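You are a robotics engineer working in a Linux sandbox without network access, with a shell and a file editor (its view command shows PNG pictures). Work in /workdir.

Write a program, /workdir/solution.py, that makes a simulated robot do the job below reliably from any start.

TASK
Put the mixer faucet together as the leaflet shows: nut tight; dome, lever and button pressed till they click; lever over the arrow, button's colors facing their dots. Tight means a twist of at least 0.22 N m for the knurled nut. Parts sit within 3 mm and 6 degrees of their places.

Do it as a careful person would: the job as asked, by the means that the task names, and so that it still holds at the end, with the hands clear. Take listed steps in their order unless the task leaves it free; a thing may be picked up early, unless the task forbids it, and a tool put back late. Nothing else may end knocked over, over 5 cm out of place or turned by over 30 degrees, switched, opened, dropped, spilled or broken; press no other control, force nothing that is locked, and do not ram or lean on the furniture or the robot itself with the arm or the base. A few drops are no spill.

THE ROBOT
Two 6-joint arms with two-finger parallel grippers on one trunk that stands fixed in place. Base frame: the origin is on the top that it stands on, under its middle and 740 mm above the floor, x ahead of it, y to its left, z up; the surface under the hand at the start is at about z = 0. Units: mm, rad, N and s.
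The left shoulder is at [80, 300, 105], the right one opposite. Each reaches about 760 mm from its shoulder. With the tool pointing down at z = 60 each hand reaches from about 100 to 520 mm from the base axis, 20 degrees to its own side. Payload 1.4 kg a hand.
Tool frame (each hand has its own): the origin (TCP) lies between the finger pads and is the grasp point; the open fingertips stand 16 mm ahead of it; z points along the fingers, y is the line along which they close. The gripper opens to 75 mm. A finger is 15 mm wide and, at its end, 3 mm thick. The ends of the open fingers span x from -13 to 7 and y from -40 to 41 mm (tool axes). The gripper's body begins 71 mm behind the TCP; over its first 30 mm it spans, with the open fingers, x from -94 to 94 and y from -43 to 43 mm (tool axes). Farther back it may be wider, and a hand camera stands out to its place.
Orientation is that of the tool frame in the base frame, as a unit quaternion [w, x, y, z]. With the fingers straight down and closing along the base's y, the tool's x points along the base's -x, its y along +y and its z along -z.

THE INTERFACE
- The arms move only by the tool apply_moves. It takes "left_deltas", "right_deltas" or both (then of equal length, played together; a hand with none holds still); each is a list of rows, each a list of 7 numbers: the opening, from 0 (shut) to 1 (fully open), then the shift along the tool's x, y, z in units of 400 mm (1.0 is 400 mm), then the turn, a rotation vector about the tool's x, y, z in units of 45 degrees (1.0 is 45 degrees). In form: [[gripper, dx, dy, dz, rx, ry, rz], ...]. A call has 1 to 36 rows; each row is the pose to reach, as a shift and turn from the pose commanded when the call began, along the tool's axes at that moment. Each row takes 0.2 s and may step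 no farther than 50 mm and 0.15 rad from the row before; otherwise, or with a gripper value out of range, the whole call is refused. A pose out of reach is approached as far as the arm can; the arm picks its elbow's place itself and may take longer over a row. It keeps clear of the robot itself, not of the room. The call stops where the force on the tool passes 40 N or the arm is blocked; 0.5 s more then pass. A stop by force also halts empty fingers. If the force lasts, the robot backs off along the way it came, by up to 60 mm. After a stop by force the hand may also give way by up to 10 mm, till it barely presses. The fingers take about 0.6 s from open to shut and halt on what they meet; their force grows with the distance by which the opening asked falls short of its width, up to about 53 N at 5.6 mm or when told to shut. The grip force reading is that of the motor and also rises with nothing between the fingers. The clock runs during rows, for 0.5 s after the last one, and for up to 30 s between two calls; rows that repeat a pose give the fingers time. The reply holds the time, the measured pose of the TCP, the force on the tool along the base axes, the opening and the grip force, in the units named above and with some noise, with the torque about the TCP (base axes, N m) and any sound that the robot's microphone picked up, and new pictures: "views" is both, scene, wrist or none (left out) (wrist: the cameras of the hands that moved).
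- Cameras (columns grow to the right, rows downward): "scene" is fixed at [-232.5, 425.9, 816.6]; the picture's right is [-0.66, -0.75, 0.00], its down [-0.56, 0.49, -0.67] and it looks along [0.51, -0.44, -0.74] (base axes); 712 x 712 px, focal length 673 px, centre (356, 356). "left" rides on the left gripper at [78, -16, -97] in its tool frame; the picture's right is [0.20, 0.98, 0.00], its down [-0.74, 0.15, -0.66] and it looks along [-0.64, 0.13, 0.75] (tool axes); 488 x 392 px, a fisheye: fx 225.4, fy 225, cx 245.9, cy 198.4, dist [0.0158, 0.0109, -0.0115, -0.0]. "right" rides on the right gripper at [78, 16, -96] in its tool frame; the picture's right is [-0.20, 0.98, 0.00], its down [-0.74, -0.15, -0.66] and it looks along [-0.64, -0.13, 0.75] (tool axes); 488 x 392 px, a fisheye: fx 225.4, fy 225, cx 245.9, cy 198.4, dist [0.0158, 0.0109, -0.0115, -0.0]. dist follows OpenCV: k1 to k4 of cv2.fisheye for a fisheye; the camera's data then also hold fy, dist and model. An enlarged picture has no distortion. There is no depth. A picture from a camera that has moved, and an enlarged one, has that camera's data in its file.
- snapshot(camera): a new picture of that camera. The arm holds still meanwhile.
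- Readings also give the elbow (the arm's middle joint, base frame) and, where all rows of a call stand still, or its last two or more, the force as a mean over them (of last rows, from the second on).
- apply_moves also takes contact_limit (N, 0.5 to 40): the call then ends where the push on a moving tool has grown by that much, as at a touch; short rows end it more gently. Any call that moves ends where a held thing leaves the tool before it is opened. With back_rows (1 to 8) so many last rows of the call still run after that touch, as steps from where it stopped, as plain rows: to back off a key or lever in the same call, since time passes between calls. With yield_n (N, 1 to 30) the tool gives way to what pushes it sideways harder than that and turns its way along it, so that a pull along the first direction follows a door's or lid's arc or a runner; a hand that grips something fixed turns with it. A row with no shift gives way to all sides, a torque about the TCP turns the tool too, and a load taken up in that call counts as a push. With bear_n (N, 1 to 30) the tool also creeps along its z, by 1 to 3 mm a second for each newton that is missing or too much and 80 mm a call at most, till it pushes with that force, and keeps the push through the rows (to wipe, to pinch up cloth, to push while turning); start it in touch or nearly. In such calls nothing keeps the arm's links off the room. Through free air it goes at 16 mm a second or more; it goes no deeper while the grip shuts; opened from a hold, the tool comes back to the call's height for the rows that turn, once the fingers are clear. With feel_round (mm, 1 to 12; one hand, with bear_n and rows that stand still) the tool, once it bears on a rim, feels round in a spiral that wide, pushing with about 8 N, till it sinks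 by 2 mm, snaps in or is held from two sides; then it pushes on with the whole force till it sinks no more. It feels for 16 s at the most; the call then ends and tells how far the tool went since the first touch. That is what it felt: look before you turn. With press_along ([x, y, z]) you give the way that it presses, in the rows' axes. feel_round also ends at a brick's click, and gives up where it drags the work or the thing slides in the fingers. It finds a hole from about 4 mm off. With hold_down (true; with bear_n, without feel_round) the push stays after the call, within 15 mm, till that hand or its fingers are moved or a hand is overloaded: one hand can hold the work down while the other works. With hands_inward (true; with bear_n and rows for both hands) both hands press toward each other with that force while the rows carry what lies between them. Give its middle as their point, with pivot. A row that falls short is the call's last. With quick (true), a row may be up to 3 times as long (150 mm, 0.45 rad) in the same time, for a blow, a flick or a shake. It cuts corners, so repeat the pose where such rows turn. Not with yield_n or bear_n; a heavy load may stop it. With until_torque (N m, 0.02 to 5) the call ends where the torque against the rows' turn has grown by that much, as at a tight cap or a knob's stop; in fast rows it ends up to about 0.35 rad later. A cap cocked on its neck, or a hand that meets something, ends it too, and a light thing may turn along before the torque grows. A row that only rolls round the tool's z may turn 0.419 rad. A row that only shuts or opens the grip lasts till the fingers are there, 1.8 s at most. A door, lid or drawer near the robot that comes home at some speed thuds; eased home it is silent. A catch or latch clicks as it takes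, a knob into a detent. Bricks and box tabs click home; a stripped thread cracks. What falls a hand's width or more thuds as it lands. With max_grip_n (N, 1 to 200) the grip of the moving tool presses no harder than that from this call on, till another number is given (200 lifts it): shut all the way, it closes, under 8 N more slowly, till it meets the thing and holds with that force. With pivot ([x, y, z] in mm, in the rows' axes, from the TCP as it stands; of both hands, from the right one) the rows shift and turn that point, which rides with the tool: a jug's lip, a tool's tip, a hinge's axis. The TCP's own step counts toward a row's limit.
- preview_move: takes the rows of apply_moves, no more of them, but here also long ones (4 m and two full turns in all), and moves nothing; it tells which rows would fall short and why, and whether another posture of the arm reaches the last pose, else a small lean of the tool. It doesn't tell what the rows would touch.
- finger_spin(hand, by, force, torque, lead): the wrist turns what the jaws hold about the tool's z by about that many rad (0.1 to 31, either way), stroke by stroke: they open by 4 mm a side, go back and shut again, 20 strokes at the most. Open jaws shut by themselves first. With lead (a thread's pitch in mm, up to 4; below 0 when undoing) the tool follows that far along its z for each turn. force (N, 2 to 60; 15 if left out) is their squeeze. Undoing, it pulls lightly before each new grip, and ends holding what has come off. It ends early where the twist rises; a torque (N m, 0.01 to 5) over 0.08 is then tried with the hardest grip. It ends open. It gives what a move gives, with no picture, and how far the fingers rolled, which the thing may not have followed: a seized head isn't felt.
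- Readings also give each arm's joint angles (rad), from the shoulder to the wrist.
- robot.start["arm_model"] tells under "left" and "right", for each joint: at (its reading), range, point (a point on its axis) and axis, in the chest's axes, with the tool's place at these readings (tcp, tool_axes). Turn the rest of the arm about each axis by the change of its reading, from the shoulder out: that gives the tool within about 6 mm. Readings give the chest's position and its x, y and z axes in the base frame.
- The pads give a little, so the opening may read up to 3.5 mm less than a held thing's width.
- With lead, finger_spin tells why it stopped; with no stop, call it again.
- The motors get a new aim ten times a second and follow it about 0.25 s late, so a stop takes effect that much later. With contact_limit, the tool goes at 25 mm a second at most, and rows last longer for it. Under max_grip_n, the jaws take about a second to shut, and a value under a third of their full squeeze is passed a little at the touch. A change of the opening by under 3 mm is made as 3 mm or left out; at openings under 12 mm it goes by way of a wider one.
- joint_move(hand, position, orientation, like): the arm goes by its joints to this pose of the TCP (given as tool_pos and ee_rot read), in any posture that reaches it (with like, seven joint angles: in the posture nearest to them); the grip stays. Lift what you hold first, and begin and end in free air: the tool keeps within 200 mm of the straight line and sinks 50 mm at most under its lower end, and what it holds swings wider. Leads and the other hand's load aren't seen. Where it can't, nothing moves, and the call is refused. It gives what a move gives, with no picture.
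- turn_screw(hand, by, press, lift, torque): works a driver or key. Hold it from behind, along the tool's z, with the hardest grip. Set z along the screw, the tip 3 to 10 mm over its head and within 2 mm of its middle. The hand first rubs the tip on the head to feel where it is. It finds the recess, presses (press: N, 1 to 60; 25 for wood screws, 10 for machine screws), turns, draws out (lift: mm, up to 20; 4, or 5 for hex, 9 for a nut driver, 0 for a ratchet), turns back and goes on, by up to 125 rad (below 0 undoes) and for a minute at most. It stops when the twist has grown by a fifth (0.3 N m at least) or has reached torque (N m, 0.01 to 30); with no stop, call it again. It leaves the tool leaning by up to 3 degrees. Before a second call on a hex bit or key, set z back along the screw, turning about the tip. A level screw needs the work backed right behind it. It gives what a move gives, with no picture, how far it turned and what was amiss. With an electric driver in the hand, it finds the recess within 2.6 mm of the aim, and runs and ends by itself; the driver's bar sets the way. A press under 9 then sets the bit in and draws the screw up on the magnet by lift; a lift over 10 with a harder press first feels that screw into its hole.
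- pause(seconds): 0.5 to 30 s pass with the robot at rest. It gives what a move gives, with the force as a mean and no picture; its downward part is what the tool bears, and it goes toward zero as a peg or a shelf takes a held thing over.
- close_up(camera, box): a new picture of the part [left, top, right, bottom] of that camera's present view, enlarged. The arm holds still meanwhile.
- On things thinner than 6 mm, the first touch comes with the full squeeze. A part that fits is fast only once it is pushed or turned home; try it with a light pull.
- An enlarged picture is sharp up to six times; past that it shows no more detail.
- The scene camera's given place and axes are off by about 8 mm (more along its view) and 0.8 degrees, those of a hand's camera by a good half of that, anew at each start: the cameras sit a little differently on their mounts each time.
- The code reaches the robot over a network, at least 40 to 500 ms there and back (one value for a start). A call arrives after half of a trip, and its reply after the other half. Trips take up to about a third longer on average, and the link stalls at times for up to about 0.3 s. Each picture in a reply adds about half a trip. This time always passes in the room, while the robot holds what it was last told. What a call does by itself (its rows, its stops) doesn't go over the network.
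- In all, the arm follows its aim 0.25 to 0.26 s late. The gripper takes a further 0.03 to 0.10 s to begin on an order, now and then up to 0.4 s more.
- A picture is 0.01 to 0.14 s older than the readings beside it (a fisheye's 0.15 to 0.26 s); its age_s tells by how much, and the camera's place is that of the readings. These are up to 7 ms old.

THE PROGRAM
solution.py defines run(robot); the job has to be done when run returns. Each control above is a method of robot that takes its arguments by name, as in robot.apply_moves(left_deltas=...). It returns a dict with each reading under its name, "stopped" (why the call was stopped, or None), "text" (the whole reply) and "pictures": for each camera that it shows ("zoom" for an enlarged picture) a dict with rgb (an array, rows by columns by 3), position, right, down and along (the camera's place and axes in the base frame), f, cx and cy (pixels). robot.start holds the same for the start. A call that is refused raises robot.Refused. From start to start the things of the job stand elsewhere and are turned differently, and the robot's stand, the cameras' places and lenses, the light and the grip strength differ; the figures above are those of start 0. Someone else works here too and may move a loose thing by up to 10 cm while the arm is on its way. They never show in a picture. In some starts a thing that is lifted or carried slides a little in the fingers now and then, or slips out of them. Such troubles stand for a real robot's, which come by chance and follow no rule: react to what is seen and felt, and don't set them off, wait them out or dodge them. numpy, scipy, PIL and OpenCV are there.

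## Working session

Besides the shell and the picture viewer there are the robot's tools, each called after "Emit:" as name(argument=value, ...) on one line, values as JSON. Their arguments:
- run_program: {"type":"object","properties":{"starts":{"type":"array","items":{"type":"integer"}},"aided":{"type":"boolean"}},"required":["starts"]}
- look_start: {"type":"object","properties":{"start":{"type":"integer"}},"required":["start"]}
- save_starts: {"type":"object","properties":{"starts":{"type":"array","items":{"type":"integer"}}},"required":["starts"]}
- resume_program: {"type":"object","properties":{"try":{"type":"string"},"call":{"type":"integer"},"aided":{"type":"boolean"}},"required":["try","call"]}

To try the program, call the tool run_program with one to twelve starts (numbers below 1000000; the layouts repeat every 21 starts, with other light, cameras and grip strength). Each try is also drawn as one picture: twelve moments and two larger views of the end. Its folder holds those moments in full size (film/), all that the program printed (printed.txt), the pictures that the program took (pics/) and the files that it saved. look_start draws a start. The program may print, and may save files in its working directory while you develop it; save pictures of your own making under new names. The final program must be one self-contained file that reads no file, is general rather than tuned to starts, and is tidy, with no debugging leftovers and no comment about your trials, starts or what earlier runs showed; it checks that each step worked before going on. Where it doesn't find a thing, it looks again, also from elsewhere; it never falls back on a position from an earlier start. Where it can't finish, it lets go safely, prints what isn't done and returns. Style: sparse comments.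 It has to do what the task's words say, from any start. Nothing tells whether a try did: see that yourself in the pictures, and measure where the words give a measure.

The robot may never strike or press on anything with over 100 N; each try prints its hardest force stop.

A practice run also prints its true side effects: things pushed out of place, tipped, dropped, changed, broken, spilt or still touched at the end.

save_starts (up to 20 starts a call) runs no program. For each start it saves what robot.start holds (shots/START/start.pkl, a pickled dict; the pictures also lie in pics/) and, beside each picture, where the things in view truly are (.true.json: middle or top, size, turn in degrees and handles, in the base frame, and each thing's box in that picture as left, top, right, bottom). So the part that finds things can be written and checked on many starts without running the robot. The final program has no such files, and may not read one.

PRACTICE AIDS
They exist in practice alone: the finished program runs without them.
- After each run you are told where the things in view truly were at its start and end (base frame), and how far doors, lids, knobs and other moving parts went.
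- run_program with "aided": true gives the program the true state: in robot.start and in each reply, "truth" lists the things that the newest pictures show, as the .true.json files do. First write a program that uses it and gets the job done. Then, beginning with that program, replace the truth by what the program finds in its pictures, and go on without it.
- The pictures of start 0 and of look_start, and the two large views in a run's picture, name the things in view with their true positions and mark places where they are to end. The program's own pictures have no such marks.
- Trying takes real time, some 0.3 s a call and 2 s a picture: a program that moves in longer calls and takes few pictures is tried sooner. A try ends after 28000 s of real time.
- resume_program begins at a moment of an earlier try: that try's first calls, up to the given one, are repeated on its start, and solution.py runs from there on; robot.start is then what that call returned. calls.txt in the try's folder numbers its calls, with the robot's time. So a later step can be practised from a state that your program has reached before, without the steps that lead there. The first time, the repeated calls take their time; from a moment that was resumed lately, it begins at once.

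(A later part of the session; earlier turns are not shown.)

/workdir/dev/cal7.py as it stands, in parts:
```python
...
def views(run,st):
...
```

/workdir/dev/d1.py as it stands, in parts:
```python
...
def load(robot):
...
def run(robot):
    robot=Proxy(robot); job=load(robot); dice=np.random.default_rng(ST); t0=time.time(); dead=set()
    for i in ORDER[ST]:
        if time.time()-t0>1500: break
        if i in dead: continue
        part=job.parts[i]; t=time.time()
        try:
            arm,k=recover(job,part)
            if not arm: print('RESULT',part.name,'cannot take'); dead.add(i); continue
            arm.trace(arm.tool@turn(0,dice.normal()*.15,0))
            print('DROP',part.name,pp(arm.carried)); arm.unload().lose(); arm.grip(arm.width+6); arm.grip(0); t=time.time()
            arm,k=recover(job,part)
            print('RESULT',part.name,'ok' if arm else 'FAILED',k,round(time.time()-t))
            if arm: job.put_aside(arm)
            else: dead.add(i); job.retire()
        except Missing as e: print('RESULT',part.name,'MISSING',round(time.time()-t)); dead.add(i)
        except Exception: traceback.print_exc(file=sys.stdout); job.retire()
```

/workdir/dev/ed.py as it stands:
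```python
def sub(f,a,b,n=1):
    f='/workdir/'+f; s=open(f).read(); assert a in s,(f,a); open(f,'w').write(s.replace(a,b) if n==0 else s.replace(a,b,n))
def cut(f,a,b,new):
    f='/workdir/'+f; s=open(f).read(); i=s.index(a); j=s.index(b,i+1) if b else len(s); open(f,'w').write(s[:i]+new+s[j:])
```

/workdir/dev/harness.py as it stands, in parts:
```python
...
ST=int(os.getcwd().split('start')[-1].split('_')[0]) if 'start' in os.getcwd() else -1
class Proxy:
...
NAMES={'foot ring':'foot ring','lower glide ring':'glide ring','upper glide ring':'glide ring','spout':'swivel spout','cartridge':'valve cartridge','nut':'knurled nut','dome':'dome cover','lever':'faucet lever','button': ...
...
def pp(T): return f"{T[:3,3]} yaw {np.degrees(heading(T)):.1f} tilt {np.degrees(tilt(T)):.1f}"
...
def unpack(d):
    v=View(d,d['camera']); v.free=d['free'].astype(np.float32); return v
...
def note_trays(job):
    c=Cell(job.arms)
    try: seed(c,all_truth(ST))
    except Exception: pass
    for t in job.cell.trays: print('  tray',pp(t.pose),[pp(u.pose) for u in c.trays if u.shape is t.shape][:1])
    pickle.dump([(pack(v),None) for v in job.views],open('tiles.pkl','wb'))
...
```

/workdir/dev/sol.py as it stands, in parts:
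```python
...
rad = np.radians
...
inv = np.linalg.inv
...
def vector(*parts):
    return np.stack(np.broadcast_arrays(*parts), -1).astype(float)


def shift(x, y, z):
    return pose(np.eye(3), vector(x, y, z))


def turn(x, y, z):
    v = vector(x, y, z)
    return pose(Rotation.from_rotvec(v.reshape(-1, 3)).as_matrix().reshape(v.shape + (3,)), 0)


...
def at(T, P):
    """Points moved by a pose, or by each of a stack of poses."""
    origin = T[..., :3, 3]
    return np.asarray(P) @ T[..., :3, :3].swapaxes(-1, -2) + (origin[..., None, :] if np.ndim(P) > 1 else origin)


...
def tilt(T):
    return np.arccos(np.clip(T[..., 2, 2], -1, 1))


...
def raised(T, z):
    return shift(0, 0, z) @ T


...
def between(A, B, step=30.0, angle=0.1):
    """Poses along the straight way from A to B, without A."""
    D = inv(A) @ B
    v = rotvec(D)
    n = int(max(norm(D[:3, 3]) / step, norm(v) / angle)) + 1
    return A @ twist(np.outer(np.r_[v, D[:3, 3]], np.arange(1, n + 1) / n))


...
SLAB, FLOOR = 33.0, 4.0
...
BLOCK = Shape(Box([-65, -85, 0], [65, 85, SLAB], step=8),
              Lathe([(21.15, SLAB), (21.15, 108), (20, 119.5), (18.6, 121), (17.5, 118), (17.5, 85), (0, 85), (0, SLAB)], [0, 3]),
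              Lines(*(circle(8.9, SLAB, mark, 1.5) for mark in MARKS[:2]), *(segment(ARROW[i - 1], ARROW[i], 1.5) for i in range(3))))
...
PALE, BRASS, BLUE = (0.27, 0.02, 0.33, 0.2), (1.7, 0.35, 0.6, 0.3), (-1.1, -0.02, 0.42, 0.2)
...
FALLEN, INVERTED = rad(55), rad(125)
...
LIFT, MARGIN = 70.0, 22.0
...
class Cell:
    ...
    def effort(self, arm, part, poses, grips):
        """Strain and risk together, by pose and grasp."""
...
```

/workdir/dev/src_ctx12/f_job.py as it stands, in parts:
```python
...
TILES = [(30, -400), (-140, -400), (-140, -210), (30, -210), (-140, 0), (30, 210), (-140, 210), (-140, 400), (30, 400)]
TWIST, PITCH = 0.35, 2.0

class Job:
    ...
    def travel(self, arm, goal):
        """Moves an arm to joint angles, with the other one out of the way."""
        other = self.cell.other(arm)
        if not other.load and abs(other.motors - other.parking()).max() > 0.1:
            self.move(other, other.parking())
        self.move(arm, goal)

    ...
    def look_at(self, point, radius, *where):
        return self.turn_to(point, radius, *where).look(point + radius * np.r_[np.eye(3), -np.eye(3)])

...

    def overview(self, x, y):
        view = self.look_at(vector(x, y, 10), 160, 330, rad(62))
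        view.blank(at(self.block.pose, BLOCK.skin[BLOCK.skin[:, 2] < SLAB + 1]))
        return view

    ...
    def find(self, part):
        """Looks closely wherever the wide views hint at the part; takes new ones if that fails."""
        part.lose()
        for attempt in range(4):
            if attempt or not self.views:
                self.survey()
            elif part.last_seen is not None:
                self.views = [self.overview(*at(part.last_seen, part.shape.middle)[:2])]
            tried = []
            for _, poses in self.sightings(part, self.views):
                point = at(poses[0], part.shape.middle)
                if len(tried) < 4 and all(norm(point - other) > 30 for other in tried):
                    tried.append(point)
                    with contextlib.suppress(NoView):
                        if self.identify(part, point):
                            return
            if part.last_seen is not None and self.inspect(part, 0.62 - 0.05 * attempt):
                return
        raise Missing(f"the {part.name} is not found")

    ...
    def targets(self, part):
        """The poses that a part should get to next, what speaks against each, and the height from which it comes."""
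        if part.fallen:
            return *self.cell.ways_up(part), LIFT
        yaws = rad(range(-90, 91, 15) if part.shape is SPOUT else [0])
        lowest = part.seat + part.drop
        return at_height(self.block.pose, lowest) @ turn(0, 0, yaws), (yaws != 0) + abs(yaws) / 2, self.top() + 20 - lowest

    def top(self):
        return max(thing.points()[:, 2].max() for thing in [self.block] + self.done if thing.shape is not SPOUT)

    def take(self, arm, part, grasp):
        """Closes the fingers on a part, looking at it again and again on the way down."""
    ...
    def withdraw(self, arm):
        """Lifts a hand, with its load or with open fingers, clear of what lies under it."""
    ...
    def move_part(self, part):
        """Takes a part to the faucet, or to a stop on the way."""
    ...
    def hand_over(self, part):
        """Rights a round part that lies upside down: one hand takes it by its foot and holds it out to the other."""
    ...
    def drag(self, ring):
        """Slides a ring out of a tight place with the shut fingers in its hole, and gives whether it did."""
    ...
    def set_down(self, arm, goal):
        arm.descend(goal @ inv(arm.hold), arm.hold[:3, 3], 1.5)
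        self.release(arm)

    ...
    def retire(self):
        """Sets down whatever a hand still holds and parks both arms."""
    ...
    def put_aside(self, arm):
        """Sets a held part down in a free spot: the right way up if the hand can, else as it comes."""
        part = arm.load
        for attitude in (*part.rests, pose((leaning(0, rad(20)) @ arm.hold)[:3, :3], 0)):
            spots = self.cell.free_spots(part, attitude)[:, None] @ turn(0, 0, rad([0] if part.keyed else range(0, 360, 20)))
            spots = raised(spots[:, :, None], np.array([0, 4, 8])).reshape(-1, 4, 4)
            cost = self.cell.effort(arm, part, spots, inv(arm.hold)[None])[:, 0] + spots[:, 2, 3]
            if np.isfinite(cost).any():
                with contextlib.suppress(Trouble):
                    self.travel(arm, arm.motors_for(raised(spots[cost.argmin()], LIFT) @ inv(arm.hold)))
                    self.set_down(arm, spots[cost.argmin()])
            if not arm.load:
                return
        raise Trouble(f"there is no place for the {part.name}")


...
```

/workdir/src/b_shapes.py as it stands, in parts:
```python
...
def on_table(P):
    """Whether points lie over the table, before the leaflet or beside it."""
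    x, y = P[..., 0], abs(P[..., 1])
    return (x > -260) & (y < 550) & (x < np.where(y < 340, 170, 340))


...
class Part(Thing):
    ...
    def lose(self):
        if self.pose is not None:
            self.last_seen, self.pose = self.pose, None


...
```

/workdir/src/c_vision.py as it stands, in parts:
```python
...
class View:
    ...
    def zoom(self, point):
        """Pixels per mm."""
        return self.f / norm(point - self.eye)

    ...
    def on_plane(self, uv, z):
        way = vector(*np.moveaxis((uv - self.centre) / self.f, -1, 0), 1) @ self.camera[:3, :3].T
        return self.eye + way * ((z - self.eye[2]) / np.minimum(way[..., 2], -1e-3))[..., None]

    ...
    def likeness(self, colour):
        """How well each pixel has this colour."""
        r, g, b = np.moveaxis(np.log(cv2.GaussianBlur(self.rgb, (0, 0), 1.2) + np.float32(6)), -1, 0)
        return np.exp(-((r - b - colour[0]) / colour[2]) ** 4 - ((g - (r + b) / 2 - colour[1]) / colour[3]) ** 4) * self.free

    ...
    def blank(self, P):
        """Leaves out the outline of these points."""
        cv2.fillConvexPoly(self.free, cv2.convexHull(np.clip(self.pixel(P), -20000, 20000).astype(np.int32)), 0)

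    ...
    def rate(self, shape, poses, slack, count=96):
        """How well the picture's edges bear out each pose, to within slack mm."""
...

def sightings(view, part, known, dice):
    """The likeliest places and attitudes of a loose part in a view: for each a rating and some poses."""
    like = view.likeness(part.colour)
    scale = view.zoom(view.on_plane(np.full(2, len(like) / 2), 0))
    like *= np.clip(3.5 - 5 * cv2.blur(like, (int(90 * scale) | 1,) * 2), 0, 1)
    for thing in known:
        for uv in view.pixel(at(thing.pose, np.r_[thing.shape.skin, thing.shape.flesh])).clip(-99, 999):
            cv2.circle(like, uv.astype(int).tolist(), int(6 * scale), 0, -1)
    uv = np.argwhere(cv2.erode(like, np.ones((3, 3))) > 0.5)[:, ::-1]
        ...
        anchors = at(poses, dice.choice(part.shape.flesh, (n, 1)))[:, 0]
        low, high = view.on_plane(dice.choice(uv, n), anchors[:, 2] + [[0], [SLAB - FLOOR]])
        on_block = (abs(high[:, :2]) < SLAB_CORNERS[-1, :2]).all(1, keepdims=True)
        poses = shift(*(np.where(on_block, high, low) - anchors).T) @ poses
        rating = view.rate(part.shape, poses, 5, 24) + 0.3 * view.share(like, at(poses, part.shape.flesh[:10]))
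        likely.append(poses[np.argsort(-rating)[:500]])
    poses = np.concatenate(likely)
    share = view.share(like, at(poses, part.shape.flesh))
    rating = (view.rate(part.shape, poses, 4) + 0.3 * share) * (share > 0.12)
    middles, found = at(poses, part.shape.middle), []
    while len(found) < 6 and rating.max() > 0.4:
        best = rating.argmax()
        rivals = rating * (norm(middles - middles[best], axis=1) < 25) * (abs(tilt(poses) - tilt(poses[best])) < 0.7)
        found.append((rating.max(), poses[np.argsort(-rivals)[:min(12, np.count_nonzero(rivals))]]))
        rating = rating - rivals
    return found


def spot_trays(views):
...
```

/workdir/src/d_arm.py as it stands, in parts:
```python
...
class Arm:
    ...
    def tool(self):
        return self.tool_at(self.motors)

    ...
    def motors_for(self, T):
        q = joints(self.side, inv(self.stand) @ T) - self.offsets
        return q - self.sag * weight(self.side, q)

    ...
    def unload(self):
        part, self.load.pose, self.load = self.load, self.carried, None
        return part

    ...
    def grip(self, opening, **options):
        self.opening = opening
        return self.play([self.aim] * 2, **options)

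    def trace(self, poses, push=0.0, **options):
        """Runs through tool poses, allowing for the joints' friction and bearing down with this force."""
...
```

```bash
cd /workdir/dev; cat > e1.py <<'E'
from ed import *
sub('src/c_vision.py','''    rating = (view.rate(part.shape, poses, 4) + 0.3 * share) * (share > 0.12)
    middles, found = at(poses, part.shape.middle), []
''','''    middles, found = at(poses, part.shape.middle), []
    rating = (view.rate(part.shape, poses, 4) + 0.3 * share) * (share > 0.12) * on_table(middles)
''')
sub('src/f_job.py','''TWIST, PITCH''','''OUTSKIRTS = [(210, 430), (-90, 80), (-90, -80), (40, 90), (40, -90), (210, -430)]
TWIST, PITCH''')
cut('src/f_job.py','    def overview(','    def sightings(','''    def overview(self, x, y, thorough=False):
        view = self.look_at(vector(x, y, 10), 160, 330, rad(62))
        if not thorough:
            view.blank(at(self.block.pose, BLOCK.skin[BLOCK.skin[:, 2] < SLAB + 1]))
        return view

    def survey(self, thorough):
        """Takes wide views of the table; a thorough survey includes its far corners and the block's top."""
        self.views = []
        for x, y in TILES + OUTSKIRTS * thorough:
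            with contextlib.suppress(NoView):
                self.views.append(self.overview(x, y, thorough))
        self.cell.trays = spot_trays(self.views)
        note_trays(self)  #D

''')
sub('src/f_job.py','self.survey()','self.survey(attempt > 1)')
sub('src/f_job.py','OUTSKIRTS = [(210, 430), (-90, 80), (-90, -80), (40, 90), (40, -90), (210, -430)]','OUTSKIRTS = [(210, 430), (20, 70), (20, -70), (210, -430)]')
E
python3 e1.py; python3 build.py; cat > d2.py <<'E'
"""drop at given places, then recover"""
from d1 import *
JOBS={26:[(8,(200,420)),(8,(-20,-62)),(4,(30,60)),(5,(20,-58))],31:[(6,(25,58)),(1,(-20,58)),(8,(210,-420)),(7,(20,-60))],35:[(0,(20,-58)),(8,(40,30)),(7,None),(7,None)],40:[(7,None),(8,None),(8,None),(8,None)]}
def run(robot):
    robot=Proxy(robot); job=load(robot); dice=np.random.default_rng(ST); t0=time.time()
    for i,spot in JOBS[ST]:
        if time.time()-t0>1500: break
        part=job.parts[i]; t=time.time()
        try:
            arm,k=recover2(job,part)
            if not arm: print('RESULT',part.name,'cannot take'); continue
            if spot:
                onb=abs(spot[1])<85
                G=shift(*spot,(SLAB if onb else 0)+2)@turn(0,0,rad(np.arange(0,360,10)))
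                c=job.cell.effort(arm,part,raised(G,6),inv(arm.hold)[None])[:,0]
                if not np.isfinite(c).any(): print('RESULT',part.name,'no place',arm.name); job.put_aside(arm); continue
                g=raised(G[c.argmin()],4)
                job.travel(arm,arm.motors_for(raised(g,LIFT)@inv(arm.hold))); job.set_down(arm,g); print('PUT',pp(g)); part.lose()
                part.last_seen=shift(-100,200,0)
            else:
                arm.trace(between(arm.tool,arm.tool@turn(0,.3*dice.normal(),0)))
                print('DROP',part.name,pp(arm.carried)); arm.unload().lose(); arm.grip(arm.width+6); arm.grip(0)
            t=time.time()
            arm,k=recover2(job,part)
            print('RESULT',part.name,'ok' if arm else 'FAILED',k,round(time.time()-t))
            if arm: job.put_aside(arm)
            else: job.retire()
        except Missing as e: print('RESULT',part.name,'MISSING',round(time.time()-t))
        except Exception: traceback.print_exc(file=sys.stdout); job.retire()
def recover2(job,part):
    for k in range(10):
        try:
            for a in job.arms: job.withdraw(a)
            if part.pose is None: job.find(part); print('FOUND',part.name,pp(part.pose),[(t['centre'],t['yaw'],t['tilt']) for t in job.robot.truth or [] if t['name']==NAMES[part.name]])
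            if not part.keyed and tilt(part.pose)>INVERTED: job.hand_over(part); continue
            if part.fallen or any(a.load for a in job.arms): job.move_part(part); continue
            if not part.keyed and job.drag(part): continue
            plan=job.cell.plan(part,*job.targets(part))
            if not plan: print('NO PLAN'); part.lose(); continue
            arm,grasp,goal=plan
            job.take(arm,part,grasp); job.withdraw(arm); return arm,k
        except Trouble as e: print('TROUBLE',part.name,e)
    return None,k
E
python3 build.py d2; head -5 ../runs/048_start31/calls.txt; grep -n "found" ../runs/03[69]_start{26,31,35,40}/log.txt
```

```text
1 3.1 s apply_moves
2 6.3 s apply_moves
3 39.1 s apply_moves
4 39.3 s close_up
5 45.1 s apply_moves
../runs/039_start26/log.txt:27:== CKPT call 93 t=293.0 real=279 wait=197 pics=40 rss=390 found
../runs/039_start31/log.txt:33:== CKPT call 98 t=312.4 real=299 wait=215 pics=43 rss=393 found
../runs/039_start35/log.txt:35:== CKPT call 95 t=285.2 real=284 wait=202 pics=43 rss=381 found
../runs/039_start40/log.txt:33:== CKPT call 92 t=283.1 real=280 wait=198 pics=41 rss=392 found
```

Emit:
run_program(starts=[26,31,35,40], aided=true)

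```text
start 26: the program ran to its end; ended at 915 s after 305 calls; force stops 0; side effects: none; picture: runs/050_start26/film.png
truly, at the start (base frame, mm): foot ring middle [184.0, 225.0, 6.0], turned -69.0 degrees; glide ring middle [294.0, 380.0, 15.0], turned -90.0 degrees; glide ring middle [293.0, 292.0, 15.0], turned -90.0 degrees; swivel spout middle [377.0, 307.0, 57.0], turned 180.0 degrees; valve cartridge middle [302.0, -189.0, 42.0], turned 145.0 degrees; knurled nut middle [357.0, -277.0, 18.0], turned -162.0 degrees; dome cover middle [376.0, -400.0, 13.0], turned 89.0 degrees; faucet lever middle [273.0, -371.0, 15.0], turned -70.0 degrees; hot and cold button middle [173.0, -227.0, 7.0], turned -64.0 degrees; parts tray middle [335.0, 292.0, 37.0], turned -90.0 degrees; parts tray middle [320.0, -298.0, 11.0], turned -90.0 degrees; leaflet middle [556.0, -89.0, 133.0], turned -79.0 degrees; faucet block middle [315.0, -13.0, 61.0], turned -90.0 degrees
truly, at the end (base frame, mm): foot ring middle [184.0, 225.0, 6.0], turned -69.0 degrees; glide ring middle [294.0, 380.0, 15.0], turned -90.0 degrees; glide ring middle [293.0, 292.0, 15.0], turned -90.0 degrees; swivel spout middle [377.0, 307.0, 57.0], turned 180.0 degrees; valve cartridge middle [302.0, -189.0, 42.0], turned 145.0 degrees; knurled nut middle [357.0, -277.0, 18.0], turned -162.0 degrees; dome cover middle [376.0, -400.0, 13.0], turned 89.0 degrees; faucet lever middle [273.0, -371.0, 15.0], turned -70.0 degrees; hot and cold button middle [219.0, 121.0, 7.0], turned -70.0 degrees; faucet block middle [315.0, -13.0, 61.0], turned -90.0 degrees; parts tray middle [335.0, 292.0, 37.0], turned -90.0 degrees; leaflet middle [556.0, -89.0, 133.0], turned -79.0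 degrees; parts tray middle [320.0, -298.0, 11.0], turned -90.0 degrees

start 31: the program ran to its end; ended at 892 s after 240 calls; force stops 0; side effects: none; picture: runs/050_start31/film.png
truly, at the start (base frame, mm): foot ring middle [137.0, 199.0, 6.0], turned -52.0 degrees; glide ring middle [278.0, 260.0, 15.0], turned -90.0 degrees; glide ring middle [278.0, 172.0, 15.0], turned -90.0 degrees; swivel spout middle [341.0, 52.0, 31.0], turned 65.0 degrees; valve cartridge middle [372.0, -313.0, 42.0], turned -94.0 degrees; knurled nut middle [319.0, -377.0, 18.0], turned -87.0 degrees; dome cover middle [322.0, -472.0, 13.0], turned -48.0 degrees; faucet lever middle [229.0, -450.0, 12.0], turned 23.0 degrees; hot and cold button middle [296.0, -300.0, 11.0], turned 4.0 degrees; parts tray middle [320.0, 172.0, 37.0], turned -90.0 degrees; parts tray middle [325.0, -398.0, 11.0], turned -94.0 degrees; leaflet middle [561.0, -179.0, 133.0], turned -93.0 degrees; faucet block middle [315.0, -113.0, 61.0], turned -90.0 degrees
truly, at the end (base frame, mm): foot ring middle [137.0, 199.0, 6.0], turned -52.0 degrees; glide ring middle [278.0, 260.0, 15.0], turned -90.0 degrees; glide ring middle [278.0, 172.0, 15.0], turned -90.0 degrees; swivel spout middle [341.0, 52.0, 31.0], turned 65.0 degrees; valve cartridge middle [372.0, -313.0, 42.0], turned -94.0 degrees; knurled nut middle [319.0, -377.0, 18.0], turned -87.0 degrees; faucet lever middle [229.0, -450.0, 12.0], turned 23.0 degrees; hot and cold button middle [296.0, -300.0, 11.0], turned 4.0 degrees; parts tray middle [320.0, 172.0, 37.0], turned -90.0 degrees; parts tray middle [325.0, -397.0, 11.0], turned -94.0 degrees; faucet block middle [315.0, -113.0, 61.0], turned -90.0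 degrees; leaflet middle [561.0, -179.0, 133.0], turned -93.0 degrees

start 35: the program ran to its end; ended at 1162 s after 375 calls; force stops 0; side effects: none; picture: runs/050_start35/film.png
truly, at the start (base frame, mm): foot ring middle [206.0, 394.0, 6.0], turned 20.0 degrees; glide ring middle [259.0, 469.0, 15.0], turned -73.0 degrees; glide ring middle [285.0, 385.0, 15.0], turned -73.0 degrees; swivel spout middle [380.0, 422.0, 32.0], turned -171.0 degrees; valve cartridge middle [314.0, -161.0, 42.0], turned 86.0 degrees; knurled nut middle [370.0, -211.0, 18.0], turned -93.0 degrees; dome cover middle [370.0, -315.0, 13.0], turned 45.0 degrees; faucet lever middle [122.0, -91.0, 9.0], turned -140.0 degrees; hot and cold button middle [142.0, -178.0, 7.0], turned 3.0 degrees; parts tray middle [325.0, 398.0, 37.0], turned -73.0 degrees; parts tray middle [328.0, -208.0, 11.0], turned -93.0 degrees; faucet block middle [315.0, 87.0, 61.0], turned -90.0 degrees; leaflet middle [573.0, 119.0, 133.0], turned -86.0 degrees
truly, at the end (base frame, mm): foot ring middle [334.0, 30.0, 39.0], turned -126.0 degrees; glide ring middle [259.0, 469.0, 15.0], turned -73.0 degrees; glide ring middle [285.0, 385.0, 15.0], turned -73.0 degrees; swivel spout middle [380.0, 422.0, 32.0], turned -171.0 degrees; valve cartridge middle [314.0, -161.0, 42.0], turned 86.0 degrees; knurled nut middle [370.0, -211.0, 18.0], turned -93.0 degrees; dome cover middle [370.0, -315.0, 13.0], turned 45.0 degrees; faucet lever middle [122.0, -91.0, 9.0], turned -140.0 degrees; hot and cold button middle [142.0, -178.0, 7.0], turned 3.0 degrees; faucet block middle [315.0, 87.0, 61.0], turned -90.0 degrees; parts tray middle [325.0, 398.0, 37.0], turned -73.0 degrees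; parts tray middle [328.0, -208.0, 11.0], turned -93.0 degrees; leaflet middle [573.0, 119.0, 133.0], turned -86.0 degrees

start 40: the program ran to its end; ended at 1087 s after 556 calls; force stops 0; side effects: none; picture: runs/050_start40/film.png
truly, at the start (base frame, mm): foot ring middle [147.0, 71.0, 6.0], turned 91.0 degrees; glide ring middle [281.0, 270.0, 15.0], turned -88.0 degrees; glide ring middle [284.0, 182.0, 15.0], turned -88.0 degrees; swivel spout middle [367.0, 200.0, 57.0], turned -178.0 degrees; valve cartridge middle [336.0, -295.0, 42.0], turned -77.0 degrees; knurled nut middle [378.0, -375.0, 18.0], turned -94.0 degrees; dome cover middle [371.0, -463.0, 13.0], turned -94.0 degrees; faucet lever middle [290.0, -452.0, 19.0], turned 24.0 degrees; hot and cold button middle [227.0, -345.0, 7.0], turned 120.0 degrees; parts tray middle [336.0, -372.0, 11.0], turned -94.0 degrees; parts tray middle [326.0, 183.0, 37.0], turned -88.0 degrees; faucet block middle [315.0, -113.0, 61.0], turned -90.0 degrees; leaflet middle [536.0, 9.0, 133.0], turned -88.0 degrees
truly, at the end (base frame, mm): foot ring middle [147.0, 71.0, 6.0], turned 91.0 degrees; glide ring middle [281.0, 271.0, 15.0], turned -89.0 degrees; glide ring middle [283.0, 183.0, 15.0], turned -89.0 degrees; swivel spout middle [367.0, 200.0, 57.0], turned -179.0 degrees; valve cartridge middle [336.0, -295.0, 42.0], turned -78.0 degrees; knurled nut middle [377.0, -375.0, 18.0], turned -95.0 degrees; dome cover middle [369.0, -463.0, 13.0], turned -95.0 degrees; faucet lever middle [259.0, 6.0, 10.0], turned 92.0 degrees; hot and cold button middle [190.0, -115.0, 7.0], turned -48.0 degrees; faucet block middle [315.0, -113.0, 61.0], turned -90.0 degrees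; parts tray middle [335.0, -372.0, 11.0], turned -95.0 degrees; parts tray middle [325.0, 184.0, 37.0], turned -89.0 degrees; leaflet middle [536.0, 9.0, 133.0], turned -88.0 degrees
```

```bash
cd /workdir; for d in runs/050_*; do echo "## $d"; grep -v "^    \|^  pre\|^   weigh\|^   moved\|^  tray\|^  hand" $d/log.txt | cut -c1-150 | head -60; done
```

```text
## runs/050_start26
  grasp miss [-0.56  0.52  1.18] width 13.5 [0.1 1.8 0.4]
PUT [200. 420.   6.] yaw 120.0 tilt 0.0
  seat #3 button: [ -2.36  -4.62 177.99] yaw 82.4 tilt 48.3 score 0.52
  seat #4 button: [ -3.08  -4.94 178.36] yaw 91.2 tilt 48.3 score 0.38
  seat #5 button: [ -3.04  -4.77 178.54] yaw 165.1 tilt 46.5 score 0.26
no truth foot ring
  find #6 button: [210.68 401.58   9.88] yaw 124.8 tilt 90.5 score 0.77
  find #7 button: [205.79 405.32   4.75] yaw 15.9 tilt 4.9 score 0.50
FOUND button [203.6  411.82   9.77] yaw 124.8 tilt 89.5 [([524.0, 394.0, 8.0], 35.0, 90)]
button left 4.8 spare 15 h 10.0 [-110.   -105.      7.53] yaw 104.8 tilt 89.5 lean 48.0
  grasp miss [-0.19 -0.19 -0.16] width 13.5 [-0.9 -1.8  0.4]
  find #12 button: [-109.61 -109.2     4.57] yaw 110.6 tilt 7.0 score 0.59
  find #13 button: [-110.45 -103.84    9.83] yaw -165.4 tilt 90.5 score 0.79
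FOUND button [-110.45 -103.84    9.83] yaw -165.4 tilt 90.5 [([207.0, -122.0, 8.0], 15.0, 90)]
button right 3.2 spare 15 h 6.0 [-125.     -0.      3.02] yaw 1.0 tilt 24.0 lean 68.0
  grasp miss [-0.16  0.16  0.9 ] width 13.5 [ 0.  -1.   0.8]
  find #18 button: [-123.76    2.13    1.08] yaw -94.5 tilt 0.9 score 0.84
FOUND button [-123.76    2.13    1.08] yaw -94.5 tilt 0.9 [([192.0, -11.0, 7.0], 176.0, 0)]
  grasp miss [ 0.33  0.33 -0.7 ] width 13.5 [1.2 0.  2.3]
RESULT button ok 2 870
  grasp miss [-1.52 -0.3   0.22] width 13.5 [-0.7  0.8 -0.6]
PUT [-20. -62.  39.] yaw 30.0 tilt 0.0
  seat #25 button: [ -6.74   3.02 182.93] yaw -36.7 tilt 60.7 score 0.32
  seat #26 button: [ -3.22  -8.66 180.25] yaw -24.6 tilt 56.6 score 0.31
  seat #27 button: [ -1.1    0.35 174.35] yaw -34.8 tilt 56.6 score 0.30
no truth foot ring
  seat #28 button: [  7.28  -1.33 180.57] yaw 42.3 tilt 31.5 score 0.27
  seat #29 button: [ -1.85  -0.9  170.6 ] yaw 35.9 tilt 32.8 score 0.35
  seat #30 button: [ -4.03   3.54 176.13] yaw -22.1 tilt 57.9 score 0.31
no truth foot ring
  find #31 button: [-24.7   64.23  36.43] yaw -105.7 tilt 1.8 score 0.36
  find #32 button: [-28.62  75.23  60.35] yaw -165.7 tilt 103.7 score 0.66
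  find #33 button: [-20.72 -60.63  32.01] yaw 31.3 tilt 0.7 score 0.75
  find #34 button: [-18.93 -57.7   39.8 ] yaw 149.7 tilt 87.5 score 0.63
FOUND button [-20.72 -60.63  32.01] yaw 31.3 tilt 0.7 [([295.0, -76.0, 40.0], -59.0, 0)]
  grasp miss [-0.95  0.66 -0.29] width 13.5 [-0.6  0.6  1.2]
RESULT button ok 0 720
## runs/050_start31
  grasp miss [ 0.4   0.41 -0.91] width 51.5 [ 0.1 -0.2  1.7]
PUT [25. 58. 39.] yaw -10.0 tilt 0.0
  find #3 dome: [167.99 -92.74  19.62] yaw 128.3 tilt 125.5 score 0.53
  seat #4 dome: [ -5.94   2.43 135.63] yaw 1.4 tilt 33.4 score 0.35
  seat #5 dome: [ -0.91  -1.45 138.64] yaw 71.4 tilt 41.9 score 0.43
  seat #6 dome: [ -1.21  -1.07 138.72] yaw 73.5 tilt 43.1 score 0.25
  find #7 dome: [-239.74  403.6    17.01] yaw 113.2 tilt 123.1 score 0.40
  find #8 dome: [-242.24  407.68    5.1 ] yaw -75.0 tilt 6.1 score 0.32
  find #9 dome: [-213.9   323.52   41.9 ] yaw 48.8 tilt 134.5 score 0.24
  seat #10 dome: [ -5.69  -5.54 140.02] yaw -43.6 tilt 38.3 score 0.52
  seat #11 dome: [ -4.28  -2.61 139.07] yaw -44.5 tilt 39.0 score 0.39
  seat #12 dome: [ -2.01  -2.57 137.24] yaw -43.5 tilt 38.3 score 0.29
  find #13 dome: [25.3  66.39 56.02] yaw -139.3 tilt 176.1 score 0.37
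  seat #14 dome: [ -5.83   1.59 134.87] yaw -12.0 tilt 32.6 score 0.37
  seat #15 dome: [ -3.23   5.73 126.4 ] yaw -11.2 tilt 31.5 score 0.27
  seat #16 dome: [  0.16  -1.31 127.32] yaw -4.9 tilt 1.7 score 0.20
  find #17 dome: [30.1  65.92 51.96] yaw 169.7 tilt 175.5 score 0.35
  find #18 dome: [45.03 -9.58 31.41] yaw 57.8 tilt 4.3 score 0.41
  find #19 dome: [47.25 -0.79 34.75] yaw -43.2 tilt 1.8 score 0.40
  find #20 dome: [47.57  3.93 50.32] yaw 179.8 tilt 176.0 score 0.36
  seat #21 dome: [ -0.7    1.47 126.82] yaw 4.4 tilt 3.0 score 0.31
  seat #22 dome: [ -7.5   -2.65 130.6 ] yaw 28.5 tilt 23.7 score 0.25
  seat #23 dome: [ -0.1   -0.07 125.47] yaw 4.4 tilt 1.2 score 0.19
RESULT dome MISSING 1147
NO PLAN
  find #24 lower glide ring: [-35.35 373.7   12.22] yaw -90.5 tilt 1.2 score 0.89
FOUND lower glide ring [-35.35 373.7   12.22] yaw -90.5 tilt 1.2 [([278.0, 260.0, 15.0], -90.0, 0), ([278.0, 172.0, 15.0], -90.0, 0)]
NO PLAN
  find #25 lower glide ring: [-35.73 370.87  13.27] yaw -152.1 tilt 0.7 score 0.89
FOUND lower glide ring [-35.73 370.87  13.27] yaw -152.1 tilt 0.7 [([278.0, 260.0, 15.0], -90.0, 0), ([278.0, 172.0, 15.0], -90.0, 0)]
NO PLAN
  find #26 lower glide ring: [-35.76 372.56  13.59] yaw -86.8 tilt 0.5 score 0.91
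FOUND lower glide ring [-35.76 372.56  13.59] yaw -86.8 tilt 0.5 [([278.0, 260.0, 15.0], -90.0, 0), ([278.0, 172.0, 15.0], -90.0, 0)]
NO PLAN
  find #27 lower glide ring: [-36.13 371.33  14.  ] yaw 158.8 tilt 0.4 score 0.91
FOUND lower glide ring [-36.13 371.33  14.  ] yaw 158.8 tilt 0.4 [([278.0, 260.0, 15.0], -90.0, 0), ([278.0, 172.0, 15.0], -90.0, 0)]
NO PLAN
  find #28 lower glide ring: [-36.13 372.89  12.92] yaw 11.4 tilt 0.8 score 0.90
FOUND lower glide ring [-36.13 372.89  12.92] yaw 11.4 tilt 0.8 [([278.0, 260.0, 15.0], -90.0, 0), ([278.0, 172.0, 15.0], -90.0, 0)]
NO PLAN
  find #29 lower glide ring: [-36.15 373.12  13.16] yaw 116.3 tilt 0.5 score 0.91
FOUND lower glide ring [-36.15 373.12  13.16] yaw 116.3 tilt 0.5 [([278.0, 260.0, 15.0], -90.0, 0), ([278.0, 172.0, 15.0], -90.0, 0)]
NO PLAN
  find #30 lower glide ring: [-36.24 373.14  12.98] yaw 138.2 tilt 0.6 score 0.90
FOUND lower glide ring [-36.24 373.14  12.98] yaw 138.2 tilt 0.6 [([278.0, 260.0, 15.0], -90.0, 0), ([278.0, 172.0, 15.0], -90.0, 0)]
NO PLAN
  find #31 lower glide ring: [-36.26 372.7   12.79] yaw 72.2 tilt 0.5 score 0.90
FOUND lower glide ring [-36.26 372.7   12.79] yaw 72.2 tilt 0.5 [([278.0, 260.0, 15.0], -90.0, 0), ([278.0, 172.0, 15.0], -90.0, 0)]
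NO PLAN
  find #32 lower glide ring: [-35.9  372.78  13.89] yaw 63.7 tilt 0.4 score 0.90
FOUND lower glide ring [-35.9  372.78  13.89] yaw 63.7 tilt 0.4 [([278.0, 260.0, 15.0], -90.0, 0), ([278.0, 172.0, 15.0], -90.0, 0)]
NO PLAN
RESULT lower glide ring cannot take
## runs/050_start35
  grasp miss [-1.28 -0.92 -1.02] width 55.7 [-0.9 -0.2 -0.3]
PUT [ 20. -58.  39.] yaw -60.0 tilt 0.0
  seat #3 foot ring: [-1.28  6.35 34.88] yaw 7.0 tilt 29.8 score 0.44
  seat #4 foot ring: [-4.49  5.59 35.8 ] yaw 7.2 tilt 29.4 score 0.37
  seat #5 foot ring: [ 0.14  0.33 44.75] yaw 3.4 tilt 2.5 score 0.35
  find #6 foot ring: [  62.09 -409.25    1.46] yaw 29.5 tilt 15.4 score 0.42
  seat #7 foot ring: [-1.79 -1.78 41.31] yaw 12.0 tilt 32.6 score 0.47
  seat #8 foot ring: [-3.8   2.51 38.13] yaw 2.9 tilt 43.3 score 0.38
  seat #9 foot ring: [ 0.05  0.24 45.44] yaw 0.1 tilt 0.6 score 0.39
  find #10 foot ring: [  68.64 -409.36    0.42] yaw -154.8 tilt 6.9 score 0.47
  find #11 foot ring: [  64.51 -403.06   11.65] yaw -169.5 tilt 177.2 score 0.44
  seat #12 foot ring: [-5.2   0.57 39.97] yaw 4.1 tilt 33.6 score 0.48
  seat #13 foot ring: [ 0.54  2.01 34.42] yaw 3.6 tilt 2.0 score 0.32
  seat #14 foot ring: [ 1.28 -2.97 39.03] yaw 11.6 tilt 40.8 score 0.41
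  find #15 foot ring: [ 40.31 -61.25  17.71] yaw -102.1 tilt 6.8 score 0.38
  find #16 foot ring: [ 17.15 -58.03  36.4 ] yaw -30.8 tilt 0.8 score 0.62
  find #17 foot ring: [37.59 -7.09 31.86] yaw 103.3 tilt 6.3 score 0.39
  seat #18 foot ring: [-4.29  1.68 42.9 ] yaw -2.5 tilt 32.9 score 0.43
  seat #19 foot ring: [ 6.38  3.81 41.72] yaw -2.1 tilt 30.6 score 0.47
  seat #20 foot ring: [-0.92  0.26 44.65] yaw -0.7 tilt 2.4 score 0.37
FOUND foot ring [ 6.38  3.81 41.72] yaw -2.1 tilt 30.6 [([334.0, 30.0, 39.0], -126.0, 0)]
TROUBLE foot ring the foot ring is no longer there
  seat #22 foot ring: [-2.76 -2.57 42.85] yaw 2.2 tilt 33.9 score 0.41
  seat #23 foot ring: [ 0.65 -0.24 45.23] yaw 0.7 tilt 1.4 score 0.42
  seat #24 foot ring: [-0.43 -0.16 43.71] yaw 0.5 tilt 4.0 score 0.38
  find #25 foot ring: [  63.31 -403.99    4.35] yaw -72.8 tilt 171.8 score 0.42
  find #26 foot ring: [  58.59 -403.9    -0.34] yaw -10.4 tilt 3.7 score 0.45
  seat #27 foot ring: [-1.78  2.5  40.36] yaw -24.1 tilt 33.9 score 0.52
  seat #28 foot ring: [-0.12 -0.6  31.99] yaw -9.0 tilt 4.4 score 0.30
  seat #29 foot ring: [-3.47 -2.13 44.35] yaw -19.3 tilt 32.4 score 0.36
  find #30 foot ring: [ 17.41 -55.87  33.88] yaw -43.5 tilt 0.4 score 0.70
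  find #31 foot ring: [ 17.64 -55.47  43.35] yaw -3.7 tilt 179.5 score 0.54
  find #32 foot ring: [ 13.92 -60.01  35.07] yaw 26.1 tilt 158.0 score 0.40
  find #33 foot ring: [  59.08 -403.1    -0.2 ] yaw -160.5 tilt 0.5 score 0.54
  find #34 foot ring: [  65.43 -402.82   10.74] yaw 177.5 tilt 178.3 score 0.46
  seat #35 foot ring: [-0.92 -0.23 42.21] yaw -1.0 tilt 9.1 score 0.38
  seat #36 foot ring: [-0.31 -0.2  43.51] yaw -0.9 tilt 4.2 score 0.38
  seat #37 foot ring: [-2.06  4.75 39.17] yaw -3.1 tilt 33.5 score 0.41
  find #38 foot ring: [  64.45 -406.22   11.49] yaw -20.8 tilt 177.6 score 0.44
  find #39 foot ring: [  63.51 -408.96   -1.05] yaw -14.5 tilt 9.1 score 0.45
  find #40 foot ring: [ 16.7  -56.    33.82] yaw 2.0 tilt 0.2 score 0.69
  find #41 foot ring: [ 39.17 -63.9   19.25] yaw -100.4 tilt 5.3 score 0.41
  seat #42 foot ring: [-0.1  -4.58 44.44] yaw 6.8 tilt 32.6 score 0.43
  seat #43 foot ring: [-3.72 -3.28 42.46] yaw 4.4 tilt 36.5 score 0.42
  seat #44 foot ring: [ 4.32 -2.95 40.51] yaw 7.6 tilt 39.7 score 0.42
RESULT foot ring MISSING 2289
## runs/050_start40
  grasp miss [-0.08 -0.15  0.2 ] width 33.1 [-1.2  1.   1.2]
DROP lever [ -38.04 -307.4    85.5 ] yaw 113.1 tilt 18.0
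  find #3 lever: [ -46.83 -316.47    2.87] yaw 114.4 tilt 0.5 score 0.81
  find #4 lever: [ -46.56 -316.11   33.35] yaw 123.4 tilt 179.5 score 0.59
  find #5 lever: [ -28.26 -308.37   23.56] yaw 114.8 tilt 91.9 score 0.44
  find #6 lever: [ -46.74 -316.42    3.25] yaw 68.2 tilt 0.4 score 0.64
FOUND lever [ -46.83 -316.47    2.87] yaw 114.4 tilt 0.5 [([284.0, -463.0, 19.0], 24.0, 0)]
  grasp miss [ 0.05 -0.35  0.47] width 33.0 [ 0.6 -0.2  2.1]
RESULT lever ok 0 66
  grasp miss [ 0.38 -0.11 -0.88] width 13.8 [ 0.  -0.5  1.5]
DROP button [ -86.84 -238.6    88.58] yaw -151.3 tilt 17.9
  find #13 button: [ -96.   -367.59   16.29] yaw 11.8 tilt 31.1 score 0.62
  find #14 button: [ -92.94 -380.02   10.55] yaw -94.4 tilt 90.8 score 0.78
FOUND button [ -91.16 -367.7    10.37] yaw -94.4 tilt 89.2 [([226.0, -487.0, 8.0], 172.0, 90)]
button right 7.6 spare 15 h 6.0 [-20.   225.     7.07] yaw -40.0 tilt 24.0 lean 68.0
  grasp miss [-1.01  4.13  1.98] width 13.5 [-3.3 -3.3  9.3]
  find #19 button: [-16.78 226.39   3.87] yaw -66.9 tilt 0.5 score 0.83
  find #20 button: [-14.38 223.67  10.54] yaw -48.1 tilt 78.3 score 0.67
FOUND button [-16.78 226.39   3.87] yaw -66.9 tilt 0.5 [([297.0, 113.0, 11.0], -157.0, 0)]
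  grasp miss [ 0.68 -0.09 -1.11] width 13.5 [-0.3 -2.   1.3]
RESULT button ok 1 271
  grasp miss [ 0.14 -0.2  -0.68] width 13.5 [0.4 0.1 0.8]
DROP button [-130.45    6.37   83.61] yaw -59.9 tilt 10.9
  find #27 button: [-79.33  -3.73  10.38] yaw -3.5 tilt 38.6 score 0.57
  find #28 button: [-71.66  -2.52   8.56] yaw -0.7 tilt 89.9 score 0.82
FOUND button [-71.66  -2.52   8.56] yaw -0.7 tilt 89.9 [([238.0, -116.0, 8.0], -91.0, 90)]
button left 3.5 spare 15 h 6.0 [-20.   225.     7.06] yaw 120.0 tilt 24.0 lean 68.0
TROUBLE button the button is no longer there
  find #32 button: [-94.56  54.23   4.94] yaw -115.2 tilt 29.4 score 0.60
  find #33 button: [-95.22  61.17   8.84] yaw -102.6 tilt 90.2 score 0.81
FOUND button [-95.22  61.17   8.84] yaw -102.6 tilt 90.2 [([220.0, -57.0, 8.0], 167.0, 90)]
button right 3.4 spare 15 h 5.0 [-110.   -135.      3.06] yaw -100.0 tilt 24.0 lean -52.0
  grasp miss [-0.13 -0.3  -0.55] width 13.6 [-0.2 -0.3 -0.4]
  find #38 button: [-114.37 -137.11    2.43] yaw 65.4 tilt 0.8 score 0.70
  find #39 button: [-110.86 -140.17    9.47] yaw -133.4 tilt 91.4 score 0.63
FOUND button [-114.2  -137.15   14.88] yaw 65.4 tilt 179.2 [([202.0, -251.0, 7.0], -24.0, 180)]
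button right 3.3 spare 15 h 8.0 [-20.   225.    15.37] yaw 40.0 tilt 114.0 lean -32.0
   [266] right hand out of reach, approached as far as the arm can: row 1 (row 1: the arm would meet the robot's body; short by 5.0 mm and 0.017 rad)
   [267] right hand out of reach, approached as far as the arm can: row 1 (row 1: the arm would meet the robot's body; short by 4.0 mm and 0.017 rad)
   [268] right hand out of reach, approached as far as the arm can: row 1 (row 1: the arm would meet the robot's body; short by 4.0 mm and 0.017 rad)
  grasp miss [-1.22 -0.27  5.19] width 13.6 [-1.5  0.9  1.1]
  find #44 button: [-21.36 223.52   4.48] yaw -63.1 tilt 1.1 score 0.72
  find #45 button: [-16.58 217.53   7.41] yaw -141.5 tilt 89.7 score 0.88
FOUND button [-16.58 217.53   7.41] yaw -141.5 tilt 89.7 [([293.0, 112.0, 12.0], 38.0, 90)]
button left 3.5 spare 15 h 5.0 [-20.   225.     7.06] yaw 0.0 tilt 24.0 lean -52.0
  grasp miss [-0.39 -0.09 -0.26] width 13.4 [-0.6  1.1  2.2]
  find #50 button: [-18.33 227.25   4.39] yaw -15.7 tilt 1.4 score 0.79
FOUND button [-18.33 227.25   4.39] yaw -15.7 tilt 1.4 [([296.0, 114.0, 11.0], -106.0, 0)]
  grasp miss [-0.21  0.25  1.08] width 13.4 [-0.1 -0.5  1.1]
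RESULT button ok 4 813
  grasp miss [-0.26 -0.83  0.42] width 13.5 [-0.9  0.9  2.9]
DROP button [-127.9    -0.88   82.45] yaw -22.9 tilt 13.2
  find #57 button: [-194.47  -30.42    7.6 ] yaw 114.3 tilt 87.7 score 0.87
FOUND button [-194.47  -30.42    7.6 ] yaw 114.3 tilt 87.7 [([116.0, -146.0, 8.0], -67.0, 90)]
button right 3.6 spare 15 h 5.0 [-170.    -30.      3.07] yaw 20.3 tilt 24.0 lean -52.0
   [401] right hand out of reach, approached as far as the arm can: row 1 (row 1: the arm would meet the robot's body; short by 5.0 mm and 0.0 rad)
   [402] right hand out of reach, approached as far as the arm can: row 1 (row 1: the arm would meet the robot's body; short by 5.0 mm and 0.0 rad)
   [403] right hand out of reach, approached as far as the arm can: row 1 (row 1: the arm would meet the robot's body; short by 4.0 mm and 0.017 rad)
  grasp miss [-0.06  2.19  6.88] width 13.2 [ 0.1  1.  -1. ]
  find #62 button: [-170.96  -32.09    3.59] yaw -15.3 tilt 1.1 score 0.77
```

```bash
cd /workdir/dev; cat w8.py | head -20; python3 w8.py 050_start31/v_013 050_start31/v_017 050_start31/v_018 050_start35/v_016 050_start35/v_030 050_start26/v_032; tail -n +61 ../runs/050_start40/log.txt | grep "RESULT\|TROUBLE"
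```

```text
from harness import *
out=[]
for f in sys.argv[1:]:
    d=pickle.load(open('/workdir/runs/'+f+'.pkl','rb')); v=unpack(d[2]); p=[p for p in kit() if p.name==d[1]][0]; T=d[3]
    T,s=fit([v],p.shape,T,[.05]*3+[2]*3); print(f,round(s,2),round(d[4],2),pp(T))
    uv=v.pixel(at(T,p.shape.skin)); c=uv.mean(0); r=np.ptp(uv,axis=0).max()*.65; z=500/(2*r)
    M=np.array([[z,0,250-z*c[0]],[0,z,250-z*c[1]]]); im=cv2.warpAffine(v.rgb,M,(500,500),flags=cv2.INTER_CUBIC); im2=im.copy()
    for u in v.pixel(at(T,p.shape.edges(at(inv(T),v.eye))[0])): cv2.circle(im2,tuple(np.round(M@[*u,1]).astype(int).tolist()),1,(0,255,0),-1)
    out.append(np.vstack([im,im2]))
cv2.imwrite('/tmp/m.jpg',np.hstack(out)[...,::-1])
050_start31/v_013 0.37 0.37 [25.28 66.4  56.09] yaw -139.2 tilt 176.1
050_start31/v_017 0.3 0.35 [30.13 65.85 52.07] yaw 169.6 tilt 175.1
050_start31/v_018 0.49 0.41 [44.89 -9.56 31.21] yaw 57.8 tilt 4.0
050_start35/v_016 0.7 0.62 [ 17.18 -57.2   35.49] yaw -30.8 tilt 0.4
050_start35/v_030 0.76 0.7 [ 17.38 -55.89  33.96] yaw -43.5 tilt 0.3
050_start26/v_032 0.73 0.66 [-28.78  75.61  60.85] yaw -165.9 tilt 103.3
TROUBLE button the button is no longer there
RESULT button ok 4 813
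RESULT button ok 4 806
```

View /tmp/m.jpg

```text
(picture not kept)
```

```bash
cd /workdir/dev; cat w20.py; cat > w33.py <<'E'
from harness import *
out=[]
fs=['050_start31/v_013','050_start31/v_017','050_start35/v_030']
vs=[unpack(pickle.load(open('/workdir/runs/'+f+'.pkl','rb'))[2]) for f in fs]+[unpack(d) for d,_ in pickle.load(open('/workdir/runs/050_start31/tiles.pkl','rb'))[10:12]]
for view in vs:
    like=view.likeness(PALE); scale = view.zoom(view.on_plane(np.full(2, len(like) / 2), 0))
    a=like*np.clip(3.5 - 5 * cv2.blur(like, (int(90 * scale) | 1,) * 2), 0, 1)
    g=view.smooth.mean(-1); rough=cv2.medianBlur(np.uint8(np.clip(10*abs(g-cv2.GaussianBlur(g,(0,0),1.5*scale)),0,255)),int(8*scale)|1)
    print(scale)
    out.append(np.vstack([view.rgb]+[np.repeat(np.uint8(x)[...,None],3,2) for x in (255*like,255*a,np.clip(rough*4.,0,255))]))
cv2.imwrite('/tmp/m.jpg',cv2.resize(np.hstack(out)[...,::-1],None,fx=.7,fy=.7))
E
python3 w33.py
```

```text
"""identify on stored find views of the drop test"""
from harness import *
import io,contextlib
for f in sys.argv[1:]:
    d=pickle.load(open('/workdir/runs/'+f+'.pkl','rb')); name=d[1]
    st=int(f.split('start')[1].split('/')[0]); job=offline(st); part=[p for p in job.parts if p.name==name][0]
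    for p in job.parts: p.pose=None
    v=unpack(d[2]); job.look_at=lambda *a:v; res=[]
    sol.note=lambda l,p,v,T,s:res.append((T,round(float(s),2)))
    t=time.time()
    with contextlib.redirect_stdout(io.StringIO()): ok=job.identify(part,d[3][:3,3])
    print(f,name[:10],round(float(d[4]),2),int(np.degrees(tilt(d[3]))),'->',ok and int(np.degrees(tilt(part.pose))),[(s,int(norm((T-d[3])[:3,3])),int(np.degrees(tilt(T)))) for T,s in res],round(time.time()-t),flush=True)
2.5221489637352468
2.736661253749861
2.388854852064032
1.0822551955943225
1.3019800185519834
```

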